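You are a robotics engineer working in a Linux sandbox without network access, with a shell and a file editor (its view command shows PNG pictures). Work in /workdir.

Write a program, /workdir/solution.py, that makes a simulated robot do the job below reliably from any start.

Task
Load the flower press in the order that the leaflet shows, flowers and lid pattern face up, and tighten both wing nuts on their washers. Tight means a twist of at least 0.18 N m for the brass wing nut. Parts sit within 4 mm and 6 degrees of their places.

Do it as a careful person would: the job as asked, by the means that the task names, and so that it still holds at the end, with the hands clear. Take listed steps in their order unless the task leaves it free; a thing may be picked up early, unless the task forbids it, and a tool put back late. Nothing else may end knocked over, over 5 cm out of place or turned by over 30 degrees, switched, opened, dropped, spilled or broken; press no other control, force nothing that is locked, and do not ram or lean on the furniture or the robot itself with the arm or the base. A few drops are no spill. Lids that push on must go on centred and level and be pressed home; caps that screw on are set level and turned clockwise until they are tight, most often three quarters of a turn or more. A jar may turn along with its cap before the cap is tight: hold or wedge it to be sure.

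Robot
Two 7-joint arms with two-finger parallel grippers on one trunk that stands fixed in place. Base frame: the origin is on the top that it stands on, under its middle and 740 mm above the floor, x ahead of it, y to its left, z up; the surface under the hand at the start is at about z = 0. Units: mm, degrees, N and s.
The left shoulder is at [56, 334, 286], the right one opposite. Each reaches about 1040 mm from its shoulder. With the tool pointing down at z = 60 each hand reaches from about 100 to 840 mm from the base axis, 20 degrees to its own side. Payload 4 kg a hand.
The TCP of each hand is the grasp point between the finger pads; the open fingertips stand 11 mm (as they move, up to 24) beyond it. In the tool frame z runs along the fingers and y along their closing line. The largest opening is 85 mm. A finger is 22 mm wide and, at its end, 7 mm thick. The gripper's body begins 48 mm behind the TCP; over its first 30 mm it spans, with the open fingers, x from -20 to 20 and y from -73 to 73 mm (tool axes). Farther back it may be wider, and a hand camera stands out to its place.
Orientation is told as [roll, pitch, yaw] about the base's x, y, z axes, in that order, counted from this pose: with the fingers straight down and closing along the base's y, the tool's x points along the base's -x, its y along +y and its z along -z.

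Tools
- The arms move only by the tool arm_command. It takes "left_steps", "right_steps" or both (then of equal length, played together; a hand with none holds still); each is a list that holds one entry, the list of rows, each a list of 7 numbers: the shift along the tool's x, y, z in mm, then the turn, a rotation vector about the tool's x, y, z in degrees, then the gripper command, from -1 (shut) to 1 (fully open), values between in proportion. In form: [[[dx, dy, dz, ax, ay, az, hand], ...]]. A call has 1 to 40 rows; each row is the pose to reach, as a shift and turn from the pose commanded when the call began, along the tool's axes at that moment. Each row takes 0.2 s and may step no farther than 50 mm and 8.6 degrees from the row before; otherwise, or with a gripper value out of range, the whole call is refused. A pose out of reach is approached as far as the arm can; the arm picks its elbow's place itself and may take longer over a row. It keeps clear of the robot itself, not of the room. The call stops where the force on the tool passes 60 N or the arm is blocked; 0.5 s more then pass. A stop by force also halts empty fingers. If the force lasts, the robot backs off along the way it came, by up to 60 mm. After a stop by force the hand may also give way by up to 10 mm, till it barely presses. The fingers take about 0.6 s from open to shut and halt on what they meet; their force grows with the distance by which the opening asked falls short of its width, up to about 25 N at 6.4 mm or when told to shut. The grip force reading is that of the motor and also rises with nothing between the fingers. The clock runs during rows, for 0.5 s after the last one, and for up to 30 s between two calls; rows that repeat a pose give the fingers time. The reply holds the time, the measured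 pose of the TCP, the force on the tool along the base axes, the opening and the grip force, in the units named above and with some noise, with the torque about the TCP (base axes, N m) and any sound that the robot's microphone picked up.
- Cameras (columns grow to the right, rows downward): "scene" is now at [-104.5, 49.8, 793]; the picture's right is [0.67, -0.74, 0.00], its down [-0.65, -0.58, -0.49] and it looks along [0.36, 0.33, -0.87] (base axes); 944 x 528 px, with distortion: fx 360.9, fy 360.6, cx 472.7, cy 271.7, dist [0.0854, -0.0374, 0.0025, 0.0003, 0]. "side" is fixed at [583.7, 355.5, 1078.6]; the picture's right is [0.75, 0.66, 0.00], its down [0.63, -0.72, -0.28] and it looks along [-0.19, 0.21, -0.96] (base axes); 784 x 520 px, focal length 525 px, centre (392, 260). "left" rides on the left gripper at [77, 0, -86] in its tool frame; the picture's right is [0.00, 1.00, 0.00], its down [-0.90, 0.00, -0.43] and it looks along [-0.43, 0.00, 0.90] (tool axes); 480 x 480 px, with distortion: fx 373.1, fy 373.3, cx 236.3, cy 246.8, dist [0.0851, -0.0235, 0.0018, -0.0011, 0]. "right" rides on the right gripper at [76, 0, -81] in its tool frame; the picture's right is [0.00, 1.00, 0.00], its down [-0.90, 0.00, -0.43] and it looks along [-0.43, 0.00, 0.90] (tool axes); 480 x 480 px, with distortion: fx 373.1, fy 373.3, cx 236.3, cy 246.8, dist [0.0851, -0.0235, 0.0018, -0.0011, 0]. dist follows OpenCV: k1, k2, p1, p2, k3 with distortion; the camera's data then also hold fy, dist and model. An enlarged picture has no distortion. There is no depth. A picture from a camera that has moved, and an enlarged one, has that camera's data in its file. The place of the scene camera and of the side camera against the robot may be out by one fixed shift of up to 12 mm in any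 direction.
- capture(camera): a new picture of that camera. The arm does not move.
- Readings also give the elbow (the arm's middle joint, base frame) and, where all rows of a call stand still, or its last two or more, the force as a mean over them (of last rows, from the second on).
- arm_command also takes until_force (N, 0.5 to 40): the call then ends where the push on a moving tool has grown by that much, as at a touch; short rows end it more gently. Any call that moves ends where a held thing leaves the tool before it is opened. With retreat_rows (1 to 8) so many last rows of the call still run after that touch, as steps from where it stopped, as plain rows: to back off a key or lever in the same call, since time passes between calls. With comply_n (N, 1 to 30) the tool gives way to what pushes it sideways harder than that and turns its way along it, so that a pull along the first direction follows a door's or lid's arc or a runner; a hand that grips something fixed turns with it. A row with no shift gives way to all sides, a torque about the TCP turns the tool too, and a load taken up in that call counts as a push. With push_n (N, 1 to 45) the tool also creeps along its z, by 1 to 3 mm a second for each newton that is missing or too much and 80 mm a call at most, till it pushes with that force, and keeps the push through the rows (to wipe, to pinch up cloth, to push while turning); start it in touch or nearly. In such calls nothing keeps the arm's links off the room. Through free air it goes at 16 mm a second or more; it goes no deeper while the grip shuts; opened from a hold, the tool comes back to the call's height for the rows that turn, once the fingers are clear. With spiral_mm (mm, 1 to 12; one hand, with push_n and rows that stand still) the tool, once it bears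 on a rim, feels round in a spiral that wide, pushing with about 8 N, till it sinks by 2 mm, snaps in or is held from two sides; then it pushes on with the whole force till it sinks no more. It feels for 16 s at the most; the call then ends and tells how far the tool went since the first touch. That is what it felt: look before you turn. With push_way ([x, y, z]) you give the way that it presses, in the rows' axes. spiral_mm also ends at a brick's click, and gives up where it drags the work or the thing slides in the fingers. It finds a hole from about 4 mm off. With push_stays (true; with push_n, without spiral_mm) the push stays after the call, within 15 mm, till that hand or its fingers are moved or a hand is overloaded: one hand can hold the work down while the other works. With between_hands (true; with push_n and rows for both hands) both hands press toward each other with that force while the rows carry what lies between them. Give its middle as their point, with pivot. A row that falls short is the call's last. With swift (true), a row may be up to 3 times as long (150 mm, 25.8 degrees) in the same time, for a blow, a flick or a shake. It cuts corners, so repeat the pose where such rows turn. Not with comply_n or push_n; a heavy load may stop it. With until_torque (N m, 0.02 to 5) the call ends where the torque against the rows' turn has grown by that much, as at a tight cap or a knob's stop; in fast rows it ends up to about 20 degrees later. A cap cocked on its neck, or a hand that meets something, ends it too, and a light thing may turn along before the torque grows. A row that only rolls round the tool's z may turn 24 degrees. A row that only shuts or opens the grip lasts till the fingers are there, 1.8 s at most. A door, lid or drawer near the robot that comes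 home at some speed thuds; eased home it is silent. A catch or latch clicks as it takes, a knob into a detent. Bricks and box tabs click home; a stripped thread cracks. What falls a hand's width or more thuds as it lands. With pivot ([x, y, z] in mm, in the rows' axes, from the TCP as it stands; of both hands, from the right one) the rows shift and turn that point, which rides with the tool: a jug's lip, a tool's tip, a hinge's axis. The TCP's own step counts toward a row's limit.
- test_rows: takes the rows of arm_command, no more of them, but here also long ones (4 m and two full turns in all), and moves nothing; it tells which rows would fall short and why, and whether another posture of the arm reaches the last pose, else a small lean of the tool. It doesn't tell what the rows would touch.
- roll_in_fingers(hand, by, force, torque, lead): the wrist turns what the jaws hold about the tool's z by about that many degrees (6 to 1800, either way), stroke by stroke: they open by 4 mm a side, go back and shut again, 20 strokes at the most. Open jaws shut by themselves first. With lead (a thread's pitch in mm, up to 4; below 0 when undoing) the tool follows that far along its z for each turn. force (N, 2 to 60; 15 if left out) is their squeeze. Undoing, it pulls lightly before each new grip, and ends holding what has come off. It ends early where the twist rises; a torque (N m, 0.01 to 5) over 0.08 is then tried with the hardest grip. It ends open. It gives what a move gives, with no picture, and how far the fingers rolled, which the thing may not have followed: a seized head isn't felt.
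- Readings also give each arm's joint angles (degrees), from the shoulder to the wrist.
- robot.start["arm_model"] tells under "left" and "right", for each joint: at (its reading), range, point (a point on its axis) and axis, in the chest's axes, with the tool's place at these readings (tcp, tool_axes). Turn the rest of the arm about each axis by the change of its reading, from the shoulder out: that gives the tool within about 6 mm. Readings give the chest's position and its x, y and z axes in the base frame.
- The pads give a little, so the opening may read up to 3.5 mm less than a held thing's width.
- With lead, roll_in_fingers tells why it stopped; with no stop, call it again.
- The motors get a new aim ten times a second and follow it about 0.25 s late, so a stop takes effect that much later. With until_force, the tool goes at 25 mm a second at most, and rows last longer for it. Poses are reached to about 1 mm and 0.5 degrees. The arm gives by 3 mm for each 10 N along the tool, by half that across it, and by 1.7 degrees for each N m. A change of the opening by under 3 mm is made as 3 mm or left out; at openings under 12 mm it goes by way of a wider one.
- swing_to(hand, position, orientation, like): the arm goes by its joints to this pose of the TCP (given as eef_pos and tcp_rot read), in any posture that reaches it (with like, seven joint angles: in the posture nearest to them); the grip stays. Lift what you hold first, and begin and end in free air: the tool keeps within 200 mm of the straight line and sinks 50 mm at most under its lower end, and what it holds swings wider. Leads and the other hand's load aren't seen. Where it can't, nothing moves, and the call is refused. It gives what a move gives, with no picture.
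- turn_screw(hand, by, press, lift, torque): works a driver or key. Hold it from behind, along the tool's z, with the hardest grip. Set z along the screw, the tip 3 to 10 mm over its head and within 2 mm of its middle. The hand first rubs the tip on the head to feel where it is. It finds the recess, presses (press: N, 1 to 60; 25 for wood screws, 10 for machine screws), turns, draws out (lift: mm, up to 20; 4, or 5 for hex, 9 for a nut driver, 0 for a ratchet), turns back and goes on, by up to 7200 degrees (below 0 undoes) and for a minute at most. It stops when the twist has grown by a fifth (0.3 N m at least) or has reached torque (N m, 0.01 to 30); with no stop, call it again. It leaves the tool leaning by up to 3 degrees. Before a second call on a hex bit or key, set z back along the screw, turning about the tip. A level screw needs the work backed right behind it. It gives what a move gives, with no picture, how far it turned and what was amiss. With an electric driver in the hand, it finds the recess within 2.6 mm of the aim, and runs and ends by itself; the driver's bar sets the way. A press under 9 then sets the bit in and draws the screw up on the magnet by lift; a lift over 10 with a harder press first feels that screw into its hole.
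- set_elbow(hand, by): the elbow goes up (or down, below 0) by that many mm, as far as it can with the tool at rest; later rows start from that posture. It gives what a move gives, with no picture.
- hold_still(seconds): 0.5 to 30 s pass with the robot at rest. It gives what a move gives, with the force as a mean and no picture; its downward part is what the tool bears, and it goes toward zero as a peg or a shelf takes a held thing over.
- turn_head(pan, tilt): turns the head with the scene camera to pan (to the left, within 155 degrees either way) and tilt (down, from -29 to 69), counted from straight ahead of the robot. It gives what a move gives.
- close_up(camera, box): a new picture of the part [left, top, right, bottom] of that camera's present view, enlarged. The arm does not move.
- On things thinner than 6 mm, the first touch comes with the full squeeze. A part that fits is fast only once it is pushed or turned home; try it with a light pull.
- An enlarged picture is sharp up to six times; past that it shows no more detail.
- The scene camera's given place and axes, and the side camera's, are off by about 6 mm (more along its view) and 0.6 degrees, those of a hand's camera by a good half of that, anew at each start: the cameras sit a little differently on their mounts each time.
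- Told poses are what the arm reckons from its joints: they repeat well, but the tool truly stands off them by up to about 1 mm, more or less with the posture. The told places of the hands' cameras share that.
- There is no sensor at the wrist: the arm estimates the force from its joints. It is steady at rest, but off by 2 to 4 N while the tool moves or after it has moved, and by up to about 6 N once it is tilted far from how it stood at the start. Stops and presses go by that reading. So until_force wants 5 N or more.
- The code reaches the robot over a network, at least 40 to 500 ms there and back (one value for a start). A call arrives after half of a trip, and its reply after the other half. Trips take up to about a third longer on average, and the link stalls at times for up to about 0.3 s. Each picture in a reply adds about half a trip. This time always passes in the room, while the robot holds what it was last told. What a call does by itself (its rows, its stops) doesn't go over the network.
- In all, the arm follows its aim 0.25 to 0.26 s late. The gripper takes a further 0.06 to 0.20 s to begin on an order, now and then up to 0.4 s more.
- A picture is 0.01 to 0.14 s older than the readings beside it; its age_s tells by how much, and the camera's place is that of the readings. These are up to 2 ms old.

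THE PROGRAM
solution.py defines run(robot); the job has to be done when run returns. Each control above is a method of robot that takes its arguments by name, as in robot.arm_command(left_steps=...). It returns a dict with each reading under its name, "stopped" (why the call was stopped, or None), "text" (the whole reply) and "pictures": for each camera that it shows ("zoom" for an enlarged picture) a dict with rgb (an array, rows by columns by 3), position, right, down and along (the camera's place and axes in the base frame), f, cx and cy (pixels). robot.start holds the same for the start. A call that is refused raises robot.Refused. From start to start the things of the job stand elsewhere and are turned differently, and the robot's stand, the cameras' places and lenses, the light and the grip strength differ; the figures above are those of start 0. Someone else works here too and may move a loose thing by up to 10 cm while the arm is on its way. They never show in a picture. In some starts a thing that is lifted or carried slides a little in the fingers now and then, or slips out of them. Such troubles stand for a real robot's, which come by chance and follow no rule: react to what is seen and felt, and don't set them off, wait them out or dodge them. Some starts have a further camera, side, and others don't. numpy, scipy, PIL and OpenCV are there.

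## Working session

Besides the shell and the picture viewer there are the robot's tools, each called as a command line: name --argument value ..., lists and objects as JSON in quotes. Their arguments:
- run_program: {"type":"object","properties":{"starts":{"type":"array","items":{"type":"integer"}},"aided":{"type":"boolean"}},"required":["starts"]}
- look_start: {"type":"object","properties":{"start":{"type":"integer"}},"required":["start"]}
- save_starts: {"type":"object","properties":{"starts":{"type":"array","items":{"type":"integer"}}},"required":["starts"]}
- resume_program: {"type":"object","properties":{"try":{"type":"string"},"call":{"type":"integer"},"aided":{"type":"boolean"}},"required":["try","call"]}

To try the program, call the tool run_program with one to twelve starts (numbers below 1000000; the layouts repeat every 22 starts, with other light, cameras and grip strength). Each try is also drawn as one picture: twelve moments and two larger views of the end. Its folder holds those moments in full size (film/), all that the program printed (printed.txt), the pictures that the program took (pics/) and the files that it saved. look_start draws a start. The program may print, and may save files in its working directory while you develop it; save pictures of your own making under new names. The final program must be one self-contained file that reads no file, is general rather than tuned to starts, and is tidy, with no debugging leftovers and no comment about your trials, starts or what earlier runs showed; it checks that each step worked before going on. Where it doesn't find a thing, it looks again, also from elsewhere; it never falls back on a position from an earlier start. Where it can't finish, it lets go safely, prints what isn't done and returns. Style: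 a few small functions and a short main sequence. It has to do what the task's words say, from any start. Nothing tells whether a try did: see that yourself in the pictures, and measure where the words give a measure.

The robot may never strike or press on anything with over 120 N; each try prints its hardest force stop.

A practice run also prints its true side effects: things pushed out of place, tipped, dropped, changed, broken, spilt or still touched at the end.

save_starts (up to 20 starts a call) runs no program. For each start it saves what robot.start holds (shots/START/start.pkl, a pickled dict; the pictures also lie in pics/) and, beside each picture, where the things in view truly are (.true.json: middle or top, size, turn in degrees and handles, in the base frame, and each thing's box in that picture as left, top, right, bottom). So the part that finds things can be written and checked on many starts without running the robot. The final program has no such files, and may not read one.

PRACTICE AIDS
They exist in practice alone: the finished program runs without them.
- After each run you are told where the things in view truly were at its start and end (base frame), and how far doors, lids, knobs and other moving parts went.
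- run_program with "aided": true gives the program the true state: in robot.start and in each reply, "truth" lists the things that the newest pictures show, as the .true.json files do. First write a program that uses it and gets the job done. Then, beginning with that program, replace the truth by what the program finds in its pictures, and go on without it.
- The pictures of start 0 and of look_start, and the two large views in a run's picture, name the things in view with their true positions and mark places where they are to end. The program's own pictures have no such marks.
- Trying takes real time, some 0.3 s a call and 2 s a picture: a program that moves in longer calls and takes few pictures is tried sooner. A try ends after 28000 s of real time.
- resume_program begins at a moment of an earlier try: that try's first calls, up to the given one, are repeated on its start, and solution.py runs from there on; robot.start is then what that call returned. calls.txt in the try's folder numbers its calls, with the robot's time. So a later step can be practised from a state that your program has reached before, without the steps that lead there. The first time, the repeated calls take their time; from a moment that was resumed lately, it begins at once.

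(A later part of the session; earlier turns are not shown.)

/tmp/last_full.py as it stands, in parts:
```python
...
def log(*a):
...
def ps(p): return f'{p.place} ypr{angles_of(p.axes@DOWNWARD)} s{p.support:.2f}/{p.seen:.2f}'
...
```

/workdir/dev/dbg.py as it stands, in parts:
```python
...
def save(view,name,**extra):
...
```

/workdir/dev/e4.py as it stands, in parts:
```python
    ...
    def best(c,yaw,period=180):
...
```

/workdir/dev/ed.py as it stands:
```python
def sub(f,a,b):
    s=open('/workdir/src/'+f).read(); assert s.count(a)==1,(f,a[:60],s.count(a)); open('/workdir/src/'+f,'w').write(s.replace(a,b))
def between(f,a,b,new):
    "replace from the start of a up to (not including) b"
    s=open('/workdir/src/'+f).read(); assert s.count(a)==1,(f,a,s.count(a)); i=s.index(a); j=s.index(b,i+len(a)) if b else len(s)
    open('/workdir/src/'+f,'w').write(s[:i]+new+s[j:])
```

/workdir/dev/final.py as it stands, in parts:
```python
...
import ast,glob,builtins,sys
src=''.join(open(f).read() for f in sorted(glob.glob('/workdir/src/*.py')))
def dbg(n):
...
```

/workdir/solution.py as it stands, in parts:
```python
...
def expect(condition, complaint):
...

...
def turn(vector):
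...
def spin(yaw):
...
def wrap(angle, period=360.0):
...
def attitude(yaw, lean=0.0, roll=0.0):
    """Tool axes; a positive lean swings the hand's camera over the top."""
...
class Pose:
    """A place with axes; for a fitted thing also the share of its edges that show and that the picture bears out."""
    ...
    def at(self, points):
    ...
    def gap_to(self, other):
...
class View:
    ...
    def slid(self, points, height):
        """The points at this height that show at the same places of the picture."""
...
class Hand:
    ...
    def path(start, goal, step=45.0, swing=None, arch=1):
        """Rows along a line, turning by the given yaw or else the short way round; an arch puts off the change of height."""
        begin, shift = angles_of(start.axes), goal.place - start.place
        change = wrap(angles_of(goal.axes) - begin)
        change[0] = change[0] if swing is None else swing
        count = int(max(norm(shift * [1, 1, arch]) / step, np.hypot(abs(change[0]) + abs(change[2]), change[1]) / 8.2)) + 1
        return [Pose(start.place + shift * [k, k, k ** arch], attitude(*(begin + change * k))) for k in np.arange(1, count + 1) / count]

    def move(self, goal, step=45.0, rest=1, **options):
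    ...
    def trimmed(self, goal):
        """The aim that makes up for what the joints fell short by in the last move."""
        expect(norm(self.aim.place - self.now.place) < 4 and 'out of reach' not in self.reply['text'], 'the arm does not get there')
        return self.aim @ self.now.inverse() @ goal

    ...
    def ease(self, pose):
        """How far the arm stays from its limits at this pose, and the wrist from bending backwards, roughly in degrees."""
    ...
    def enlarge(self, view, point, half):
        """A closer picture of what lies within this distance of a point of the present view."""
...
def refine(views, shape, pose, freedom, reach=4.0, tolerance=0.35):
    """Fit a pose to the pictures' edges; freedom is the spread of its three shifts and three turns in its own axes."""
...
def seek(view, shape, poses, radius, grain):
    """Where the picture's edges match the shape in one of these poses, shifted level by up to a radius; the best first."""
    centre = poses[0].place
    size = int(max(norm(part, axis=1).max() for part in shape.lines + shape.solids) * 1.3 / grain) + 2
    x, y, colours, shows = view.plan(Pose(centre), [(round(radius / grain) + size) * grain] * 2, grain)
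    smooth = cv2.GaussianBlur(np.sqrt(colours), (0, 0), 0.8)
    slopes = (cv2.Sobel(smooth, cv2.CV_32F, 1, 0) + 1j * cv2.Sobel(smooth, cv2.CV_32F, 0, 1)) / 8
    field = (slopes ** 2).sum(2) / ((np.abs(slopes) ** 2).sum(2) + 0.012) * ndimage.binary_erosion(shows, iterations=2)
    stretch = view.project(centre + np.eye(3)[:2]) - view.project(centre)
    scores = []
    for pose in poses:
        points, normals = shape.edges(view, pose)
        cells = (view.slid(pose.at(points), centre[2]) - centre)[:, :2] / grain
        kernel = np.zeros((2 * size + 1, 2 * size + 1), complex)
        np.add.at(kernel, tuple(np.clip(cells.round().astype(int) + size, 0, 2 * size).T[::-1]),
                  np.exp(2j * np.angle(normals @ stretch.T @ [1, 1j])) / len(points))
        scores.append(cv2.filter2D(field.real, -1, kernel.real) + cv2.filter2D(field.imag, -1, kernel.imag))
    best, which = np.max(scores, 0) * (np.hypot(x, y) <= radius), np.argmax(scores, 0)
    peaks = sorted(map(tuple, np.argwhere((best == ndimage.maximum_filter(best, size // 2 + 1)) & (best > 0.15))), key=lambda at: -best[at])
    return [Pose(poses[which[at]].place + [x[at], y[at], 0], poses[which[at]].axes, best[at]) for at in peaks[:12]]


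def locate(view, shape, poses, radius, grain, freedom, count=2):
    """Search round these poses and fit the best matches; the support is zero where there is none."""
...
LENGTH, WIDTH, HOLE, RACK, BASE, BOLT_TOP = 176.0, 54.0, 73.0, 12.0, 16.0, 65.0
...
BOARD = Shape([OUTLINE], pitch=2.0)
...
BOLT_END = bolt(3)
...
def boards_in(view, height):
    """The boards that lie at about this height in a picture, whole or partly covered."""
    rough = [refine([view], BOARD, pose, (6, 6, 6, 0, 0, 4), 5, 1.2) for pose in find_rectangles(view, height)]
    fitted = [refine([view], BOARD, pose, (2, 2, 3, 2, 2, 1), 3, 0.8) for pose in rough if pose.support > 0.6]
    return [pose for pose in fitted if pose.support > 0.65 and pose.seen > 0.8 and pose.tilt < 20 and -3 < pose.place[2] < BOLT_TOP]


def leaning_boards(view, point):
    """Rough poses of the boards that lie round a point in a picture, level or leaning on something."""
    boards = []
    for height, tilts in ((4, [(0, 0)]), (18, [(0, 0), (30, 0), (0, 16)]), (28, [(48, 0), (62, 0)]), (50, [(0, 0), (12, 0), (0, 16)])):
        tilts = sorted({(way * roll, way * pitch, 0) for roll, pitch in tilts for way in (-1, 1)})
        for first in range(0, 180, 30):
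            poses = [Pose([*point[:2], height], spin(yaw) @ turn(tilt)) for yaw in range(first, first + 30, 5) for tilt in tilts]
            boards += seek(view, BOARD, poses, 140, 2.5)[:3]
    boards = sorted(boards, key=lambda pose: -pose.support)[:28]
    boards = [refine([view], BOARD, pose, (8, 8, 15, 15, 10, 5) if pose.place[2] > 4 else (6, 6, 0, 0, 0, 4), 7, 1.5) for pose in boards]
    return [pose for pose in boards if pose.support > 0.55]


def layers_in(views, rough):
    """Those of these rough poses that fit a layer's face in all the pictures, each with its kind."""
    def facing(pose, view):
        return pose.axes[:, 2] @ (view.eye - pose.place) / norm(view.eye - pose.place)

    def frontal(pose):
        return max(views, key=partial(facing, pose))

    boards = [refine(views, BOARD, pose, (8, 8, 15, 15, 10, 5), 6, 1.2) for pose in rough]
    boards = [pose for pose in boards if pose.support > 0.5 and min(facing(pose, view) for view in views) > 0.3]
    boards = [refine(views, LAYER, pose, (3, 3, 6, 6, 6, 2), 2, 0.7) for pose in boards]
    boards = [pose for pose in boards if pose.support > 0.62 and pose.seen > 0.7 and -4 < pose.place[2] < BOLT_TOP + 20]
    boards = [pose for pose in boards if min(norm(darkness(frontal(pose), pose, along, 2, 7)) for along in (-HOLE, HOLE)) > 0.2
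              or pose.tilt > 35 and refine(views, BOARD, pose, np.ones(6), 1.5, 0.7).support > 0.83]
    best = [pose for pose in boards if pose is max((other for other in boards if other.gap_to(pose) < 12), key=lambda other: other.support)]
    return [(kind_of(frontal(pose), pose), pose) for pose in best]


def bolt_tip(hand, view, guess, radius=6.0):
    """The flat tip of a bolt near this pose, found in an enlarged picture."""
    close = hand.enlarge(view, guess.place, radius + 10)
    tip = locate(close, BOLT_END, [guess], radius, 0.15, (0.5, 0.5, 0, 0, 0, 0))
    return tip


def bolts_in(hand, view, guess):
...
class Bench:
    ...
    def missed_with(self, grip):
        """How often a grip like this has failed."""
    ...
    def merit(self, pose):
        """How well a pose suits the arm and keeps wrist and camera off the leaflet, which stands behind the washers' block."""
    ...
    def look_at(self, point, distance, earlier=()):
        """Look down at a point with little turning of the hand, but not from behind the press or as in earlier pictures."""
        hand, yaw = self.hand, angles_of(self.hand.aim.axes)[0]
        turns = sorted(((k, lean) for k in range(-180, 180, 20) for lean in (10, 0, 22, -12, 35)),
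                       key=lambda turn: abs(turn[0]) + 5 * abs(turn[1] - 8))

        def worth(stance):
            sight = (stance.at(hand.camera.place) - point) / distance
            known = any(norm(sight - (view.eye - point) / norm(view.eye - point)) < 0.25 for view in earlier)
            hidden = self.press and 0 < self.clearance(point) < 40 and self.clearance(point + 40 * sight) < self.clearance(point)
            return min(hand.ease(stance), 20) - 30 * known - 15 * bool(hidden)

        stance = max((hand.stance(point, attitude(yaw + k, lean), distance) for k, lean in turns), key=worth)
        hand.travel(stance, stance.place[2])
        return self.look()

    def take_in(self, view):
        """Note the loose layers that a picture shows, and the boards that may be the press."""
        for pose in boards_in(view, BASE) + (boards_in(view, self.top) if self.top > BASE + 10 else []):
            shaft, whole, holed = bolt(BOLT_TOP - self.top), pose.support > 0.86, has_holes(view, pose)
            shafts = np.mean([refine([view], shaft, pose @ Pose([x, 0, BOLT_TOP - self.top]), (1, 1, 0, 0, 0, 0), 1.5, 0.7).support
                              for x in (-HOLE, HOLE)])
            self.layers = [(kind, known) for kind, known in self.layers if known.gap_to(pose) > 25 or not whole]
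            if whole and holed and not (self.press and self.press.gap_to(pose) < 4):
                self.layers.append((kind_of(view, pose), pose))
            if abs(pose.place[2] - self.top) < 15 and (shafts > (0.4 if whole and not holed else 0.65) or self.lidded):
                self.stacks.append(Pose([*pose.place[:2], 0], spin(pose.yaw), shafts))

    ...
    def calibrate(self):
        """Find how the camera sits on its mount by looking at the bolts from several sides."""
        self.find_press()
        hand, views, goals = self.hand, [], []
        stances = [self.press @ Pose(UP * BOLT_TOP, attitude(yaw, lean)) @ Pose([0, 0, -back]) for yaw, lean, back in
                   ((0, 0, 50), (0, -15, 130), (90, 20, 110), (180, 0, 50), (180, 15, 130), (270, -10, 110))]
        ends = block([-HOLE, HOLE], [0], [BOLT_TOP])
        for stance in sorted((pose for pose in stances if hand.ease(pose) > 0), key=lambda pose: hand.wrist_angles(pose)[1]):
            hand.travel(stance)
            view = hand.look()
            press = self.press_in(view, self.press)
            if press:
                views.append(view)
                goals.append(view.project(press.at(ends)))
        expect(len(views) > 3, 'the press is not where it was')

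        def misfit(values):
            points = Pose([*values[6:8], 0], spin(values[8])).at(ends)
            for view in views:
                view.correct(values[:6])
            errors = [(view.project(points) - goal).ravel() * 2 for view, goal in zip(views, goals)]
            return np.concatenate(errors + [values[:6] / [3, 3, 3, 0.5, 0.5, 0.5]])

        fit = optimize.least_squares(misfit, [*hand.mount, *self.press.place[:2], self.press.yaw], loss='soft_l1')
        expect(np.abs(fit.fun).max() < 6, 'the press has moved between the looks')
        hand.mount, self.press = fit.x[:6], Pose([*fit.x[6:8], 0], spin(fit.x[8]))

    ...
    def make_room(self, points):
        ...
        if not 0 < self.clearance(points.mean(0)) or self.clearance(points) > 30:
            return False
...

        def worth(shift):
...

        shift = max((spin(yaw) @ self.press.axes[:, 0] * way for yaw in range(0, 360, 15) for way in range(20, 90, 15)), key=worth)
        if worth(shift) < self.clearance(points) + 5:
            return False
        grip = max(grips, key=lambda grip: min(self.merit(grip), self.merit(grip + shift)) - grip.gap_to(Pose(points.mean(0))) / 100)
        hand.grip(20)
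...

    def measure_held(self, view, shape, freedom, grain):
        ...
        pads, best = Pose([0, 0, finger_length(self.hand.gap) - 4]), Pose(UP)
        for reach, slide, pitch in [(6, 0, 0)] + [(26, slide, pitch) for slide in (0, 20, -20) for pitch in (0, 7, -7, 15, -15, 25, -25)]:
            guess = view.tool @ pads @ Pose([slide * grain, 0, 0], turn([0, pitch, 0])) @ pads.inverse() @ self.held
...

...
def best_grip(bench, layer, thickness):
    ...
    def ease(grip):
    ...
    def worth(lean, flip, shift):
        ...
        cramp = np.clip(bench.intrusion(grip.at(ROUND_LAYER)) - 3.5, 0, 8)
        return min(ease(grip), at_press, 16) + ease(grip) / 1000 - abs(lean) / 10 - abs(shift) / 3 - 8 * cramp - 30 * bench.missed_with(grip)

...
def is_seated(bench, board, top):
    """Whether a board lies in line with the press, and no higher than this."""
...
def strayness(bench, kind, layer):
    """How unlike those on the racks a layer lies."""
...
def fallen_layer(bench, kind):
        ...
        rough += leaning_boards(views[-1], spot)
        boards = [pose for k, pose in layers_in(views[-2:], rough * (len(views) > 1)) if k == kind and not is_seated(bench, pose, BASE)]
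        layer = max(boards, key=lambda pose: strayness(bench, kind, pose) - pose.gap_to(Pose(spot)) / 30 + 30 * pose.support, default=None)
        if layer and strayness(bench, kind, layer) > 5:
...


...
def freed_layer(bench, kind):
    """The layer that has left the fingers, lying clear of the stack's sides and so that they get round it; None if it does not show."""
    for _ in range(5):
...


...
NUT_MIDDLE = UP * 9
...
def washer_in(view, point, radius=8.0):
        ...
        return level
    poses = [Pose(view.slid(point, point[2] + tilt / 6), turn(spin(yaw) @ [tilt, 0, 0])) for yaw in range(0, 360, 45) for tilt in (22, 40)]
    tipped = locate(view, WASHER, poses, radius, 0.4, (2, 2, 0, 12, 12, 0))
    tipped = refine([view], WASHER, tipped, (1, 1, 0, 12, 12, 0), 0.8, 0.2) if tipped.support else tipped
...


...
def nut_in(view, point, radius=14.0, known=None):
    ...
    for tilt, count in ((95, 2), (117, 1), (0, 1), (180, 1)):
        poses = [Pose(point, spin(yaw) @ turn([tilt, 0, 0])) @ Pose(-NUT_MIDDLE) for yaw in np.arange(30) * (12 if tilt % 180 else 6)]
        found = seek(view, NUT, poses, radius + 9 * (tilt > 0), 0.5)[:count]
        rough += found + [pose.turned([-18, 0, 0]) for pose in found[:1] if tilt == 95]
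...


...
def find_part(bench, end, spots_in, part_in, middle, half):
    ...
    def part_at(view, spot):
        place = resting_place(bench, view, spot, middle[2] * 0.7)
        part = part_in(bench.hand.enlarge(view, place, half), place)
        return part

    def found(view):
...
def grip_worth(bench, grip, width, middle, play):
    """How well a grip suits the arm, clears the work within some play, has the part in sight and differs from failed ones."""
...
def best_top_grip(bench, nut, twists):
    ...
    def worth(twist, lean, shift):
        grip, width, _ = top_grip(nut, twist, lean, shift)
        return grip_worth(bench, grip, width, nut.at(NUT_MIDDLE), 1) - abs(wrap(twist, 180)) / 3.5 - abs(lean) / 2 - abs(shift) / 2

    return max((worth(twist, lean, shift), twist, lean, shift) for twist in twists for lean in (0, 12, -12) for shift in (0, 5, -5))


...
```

```bash
cd /workdir && cp -r src old/src_before_tidy && cat > /tmp/tidy.py <<'EOF'
exec(open('/workdir/dev/ed.py').read())
import glob
def anyf(a,b):
    fs=[f.split('/')[-1] for f in glob.glob('/workdir/src/*.py') if a in open(f).read()]
    assert len(fs)==1,(a,fs); sub(fs[0],a,b)
anyf("""        return [Pose(start.place + shift * [k, k, k ** arch], attitude(*(begin + change * k))) for k in np.arange(1, count + 1) / count]""",
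"""        return [Pose(start.place + shift * [k, k, k ** arch], attitude(*(begin + change * k)))
                for k in np.arange(1, count + 1) / count]""")
anyf("""        expect(norm(self.aim.place - self.now.place) < 4 and 'out of reach' not in self.reply['text'], 'the arm does not get there')""",
"""        expect(norm(self.aim.place - self.now.place) < 4 and 'out of reach' not in self.reply['text'],
               'the arm does not get there')""")
anyf("""    peaks = sorted(map(tuple, np.argwhere((best == ndimage.maximum_filter(best, size // 2 + 1)) & (best > 0.15))), key=lambda at: -best[at])""",
"""    peaks = np.argwhere((best == ndimage.maximum_filter(best, size // 2 + 1)) & (best > 0.15))
    peaks = sorted(map(tuple, peaks), key=lambda at: -best[at])""")
anyf("""    return [pose for pose in fitted if pose.support > 0.65 and pose.seen > 0.8 and pose.tilt < 20 and -3 < pose.place[2] < BOLT_TOP]""",
"""    return [pose for pose in fitted
            if pose.support > 0.65 and pose.seen > 0.8 and pose.tilt < 20 and -3 < pose.place[2] < BOLT_TOP]""")
anyf("""    for height, tilts in ((4, [(0, 0)]), (18, [(0, 0), (30, 0), (0, 16)]), (28, [(48, 0), (62, 0)]), (50, [(0, 0), (12, 0), (0, 16)])):""",
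"""    for height, tilts in ((4, [(0, 0)]), (18, [(0, 0), (30, 0), (0, 16)]),
                          (28, [(48, 0), (62, 0)]), (50, [(0, 0), (12, 0), (0, 16)])):""")
anyf("""    boards = [refine([view], BOARD, pose, (8, 8, 15, 15, 10, 5) if pose.place[2] > 4 else (6, 6, 0, 0, 0, 4), 7, 1.5) for pose in boards]""",
"""    boards = [refine([view], BOARD, pose, (8, 8, 15, 15, 10, 5) if pose.place[2] > 4 else (6, 6, 0, 0, 0, 4), 7, 1.5)
              for pose in boards]""")
anyf("""    best = [pose for pose in boards if pose is max((other for other in boards if other.gap_to(pose) < 12), key=lambda other: other.support)]""",
"""    best = [pose for pose in boards
            if pose is max((other for other in boards if other.gap_to(pose) < 12), key=lambda other: other.support)]""")
anyf("""            shafts = np.mean([refine([view], shaft, pose @ Pose([x, 0, BOLT_TOP - self.top]), (1, 1, 0, 0, 0, 0), 1.5, 0.7).support
                              for x in (-HOLE, HOLE)])""",
"""            tips = [pose @ Pose([x, 0, BOLT_TOP - self.top]) for x in (-HOLE, HOLE)]
            shafts = np.mean([refine([view], shaft, tip, (1, 1, 0, 0, 0, 0), 1.5, 0.7).support for tip in tips])""")
anyf("""        shift = max((spin(yaw) @ self.press.axes[:, 0] * way for yaw in range(0, 360, 15) for way in range(20, 90, 15)), key=worth)""",
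"""        shifts = (spin(yaw) @ self.press.axes[:, 0] * way for yaw in range(0, 360, 15) for way in range(20, 90, 15))
        shift = max(shifts, key=worth)""")
anyf("""        grip = max(grips, key=lambda grip: min(self.merit(grip), self.merit(grip + shift)) - grip.gap_to(Pose(points.mean(0))) / 100)""",
"""        middle = Pose(points.mean(0))
        grip = max(grips, key=lambda grip: min(self.merit(grip), self.merit(grip + shift)) - grip.gap_to(middle) / 100)""")
anyf("""        for reach, slide, pitch in [(6, 0, 0)] + [(26, slide, pitch) for slide in (0, 20, -20) for pitch in (0, 7, -7, 15, -15, 25, -25)]:""",
"""        wide = [(26, slide, pitch) for slide in (0, 20, -20) for pitch in (0, 7, -7, 15, -15, 25, -25)]
        for reach, slide, pitch in [(6, 0, 0)] + wide:""")
anyf("""        return min(ease(grip), at_press, 16) + ease(grip) / 1000 - abs(lean) / 10 - abs(shift) / 3 - 8 * cramp - 30 * bench.missed_with(grip)""",
"""        return (min(ease(grip), at_press, 16) + ease(grip) / 1000 - abs(lean) / 10 - abs(shift) / 3
                - 8 * cramp - 30 * bench.missed_with(grip))""")
anyf("""        boards = [pose for k, pose in layers_in(views[-2:], rough * (len(views) > 1)) if k == kind and not is_seated(bench, pose, BASE)]""",
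"""        boards = [pose for k, pose in layers_in(views[-2:], rough * (len(views) > 1))
                  if k == kind and not is_seated(bench, pose, BASE)]""")
anyf("""        layer = max(boards, key=lambda pose: strayness(bench, kind, pose) - pose.gap_to(Pose(spot)) / 30 + 30 * pose.support, default=None)""",
"""        layer = max(boards, default=None,
                    key=lambda pose: strayness(bench, kind, pose) - pose.gap_to(Pose(spot)) / 30 + 30 * pose.support)""")
anyf('''"""The layer that has left the fingers, lying clear of the stack's sides and so that they get round it; None if it does not show."""''',
'''"""The fallen layer, lying clear of the stack's sides and so that the fingers get round it; None if it does not show."""''')
anyf("""    poses = [Pose(view.slid(point, point[2] + tilt / 6), turn(spin(yaw) @ [tilt, 0, 0])) for yaw in range(0, 360, 45) for tilt in (22, 40)]""",
"""    poses = [Pose(view.slid(point, point[2] + tilt / 6), turn(spin(yaw) @ [tilt, 0, 0]))
             for yaw in range(0, 360, 45) for tilt in (22, 40)]""")
anyf("""        poses = [Pose(point, spin(yaw) @ turn([tilt, 0, 0])) @ Pose(-NUT_MIDDLE) for yaw in np.arange(30) * (12 if tilt % 180 else 6)]""",
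"""        poses = [Pose(point, spin(yaw) @ turn([tilt, 0, 0])) @ Pose(-NUT_MIDDLE)
                 for yaw in np.arange(30) * (12 if tilt % 180 else 6)]""")
anyf("""        return grip_worth(bench, grip, width, nut.at(NUT_MIDDLE), 1) - abs(wrap(twist, 180)) / 3.5 - abs(lean) / 2 - abs(shift) / 2""",
"""        return (grip_worth(bench, grip, width, nut.at(NUT_MIDDLE), 1)
                - abs(wrap(twist, 180)) / 3.5 - abs(lean) / 2 - abs(shift) / 2)""")
anyf("""    return max((worth(twist, lean, shift), twist, lean, shift) for twist in twists for lean in (0, 12, -12) for shift in (0, 5, -5))""",
"""    return max((worth(twist, lean, shift), twist, lean, shift)
               for twist in twists for lean in (0, 12, -12) for shift in (0, 5, -5))""")
anyf("""    tip = locate(close, BOLT_END, [guess], radius, 0.15, (0.5, 0.5, 0, 0, 0, 0))
    if tip.support < 0.7:
        save(close, 'tipbad', guess=(guess.place, guess.axes))
    return tip""","""    return locate(close, BOLT_END, [guess], radius, 0.15, (0.5, 0.5, 0, 0, 0, 0))""")
anyf("""        part = part_in(bench.hand.enlarge(view, place, half), place)
        log('part?', place, ps(part))
        return part""","""        return part_in(bench.hand.enlarge(view, place, half), place)""")
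anyf("""        hand.mount, self.press = fit.x[:6], Pose([*fit.x[6:8], 0], spin(fit.x[8]))""",
"""        hand.mount, self.press, self.layers = fit.x[:6], Pose([*fit.x[6:8], 0], spin(fit.x[8])), []""")
anyf("""key=lambda turn: abs(turn[0]) + 5 * abs(turn[1] - 8))""","""key=lambda angles: abs(angles[0]) + 5 * abs(angles[1] - 8))""")
EOF
python /tmp/tidy.py && python dev/final.py && python - <<'EOF'
import ast,difflib
a=ast.unparse(ast.parse(open('/workdir/old/final_run044.py').read())).splitlines()
b=ast.unparse(ast.parse(open('/workdir/solution.py').read())).splitlines()
print('\n'.join(l[:220] for l in difflib.unified_diff(a,b,lineterm='',n=0)))
EOF
grep -n "open(\|pickle\|json\|truth\|#" solution.py
```

```text
undefined set() unused {'__init__', '__add__', '__matmul__'}
unused attrs set()
1552 lines, longest 130 over 130: 0
--- 
+++ 
@@ -409 +409,2 @@
-    peaks = sorted(map(tuple, np.argwhere((best == ndimage.maximum_filter(best, size // 2 + 1)) & (best > 0.15))), key=lambda at: -best[at])
+    peaks = np.argwhere((best == ndimage.maximum_filter(best, size // 2 + 1)) & (best > 0.15))
+    peaks = sorted(map(tuple, peaks), key=lambda at: -best[at])
@@ -538,2 +539 @@
-    tip = locate(close, BOLT_END, [guess], radius, 0.15, (0.5, 0.5, 0, 0, 0, 0))
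-    return tip
+    return locate(close, BOLT_END, [guess], radius, 0.15, (0.5, 0.5, 0, 0, 0, 0))
@@ -598 +598 @@
-        turns = sorted(((k, lean) for k in range(-180, 180, 20) for lean in (10, 0, 22, -12, 35)), key=lambda turn: abs(turn[0]) + 5 * abs(turn[1] - 8))
+        turns = sorted(((k, lean) for k in range(-180, 180, 20) for lean in (10, 0, 22, -12, 35)), key=lambda angles: abs(angles[0]) + 5 * abs(angles[1] - 8))
@@ -613 +613,2 @@
-            shafts = np.mean([refine([view], shaft, pose @ Pose([x, 0, BOLT_TOP - self.top]), (1, 1, 0, 0, 0, 0), 1.5, 0.7).support for x in (-HOLE, HOLE)])
+            tips = [pose @ Pose([x, 0, BOLT_TOP - self.top]) for x in (-HOLE, HOLE)]
+            shafts = np.mean([refine([view], shaft, tip, (1, 1, 0, 0, 0, 0), 1.5, 0.7).support for tip in tips])
@@ -696 +697 @@
-        hand.mount, self.press = (fit.x[:6], Pose([*fit.x[6:8], 0], spin(fit.x[8])))
+        hand.mount, self.press, self.layers = (fit.x[:6], Pose([*fit.x[6:8], 0], spin(fit.x[8])), [])
@@ -732 +733,2 @@
-        shift = max((spin(yaw) @ self.press.axes[:, 0] * way for yaw in range(0, 360, 15) for way in range(20, 90, 15)), key=worth)
+        shifts = (spin(yaw) @ self.press.axes[:, 0] * way for yaw in range(0, 360, 15) for way in range(20, 90, 15))
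+        shift = max(shifts, key=worth)
@@ -735 +737,2 @@
-        grip = max(grips, key=lambda grip: min(self.merit(grip), self.merit(grip + shift)) - grip.gap_to(Pose(points.mean(0))) / 100)
+        middle = Pose(points.mean(0))
+        grip = max(grips, key=lambda grip: min(self.merit(grip), self.merit(grip + shift)) - grip.gap_to(middle) / 100)
@@ -751 +754,2 @@
-        for reach, slide, pitch in [(6, 0, 0)] + [(26, slide, pitch) for slide in (0, 20, -20) for pitch in (0, 7, -7, 15, -15, 25, -25)]:
+        wide = [(26, slide, pitch) for slide in (0, 20, -20) for pitch in (0, 7, -7, 15, -15, 25, -25)]
+        for reach, slide, pitch in [(6, 0, 0)] + wide:
@@ -817 +821 @@
-        layer = max(boards, key=lambda pose: strayness(bench, kind, pose) - pose.gap_to(Pose(spot)) / 30 + 30 * pose.support, default=None)
+        layer = max(boards, default=None, key=lambda pose: strayness(bench, kind, pose) - pose.gap_to(Pose(spot)) / 30 + 30 * pose.support)
@@ -853 +857 @@
-    """The layer that has left the fingers, lying clear of the stack's sides and so that they get round it; None if it does not show."""
+    """The fallen layer, lying clear of the stack's sides and so that the fingers get round it; None if it does not show."""
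@@ -1015,2 +1019 @@
-        part = part_in(bench.hand.enlarge(view, place, half), place)
-        return part
+        return part_in(bench.hand.enlarge(view, place, half), place)
26:# Geometry
124:# The robot
355:# Fitting shapes to pictures
461:# The base and the layers
618:# Keeping track of the work
862:# Loading the layers
1053:# Seeing the washers and the wing nuts
1208:# Fitting the washers
1266:# Standing a wing nut up and setting it on its bolt
1407:# Tightening
1517:# The job
```

```bash
cd /workdir && cp solution.py old/final_run046.py && cp -r src old/src_run046 && md5sum solution.py
```

```text
32f0dccbfa47fe00860da1195bfe78f2  solution.py
```

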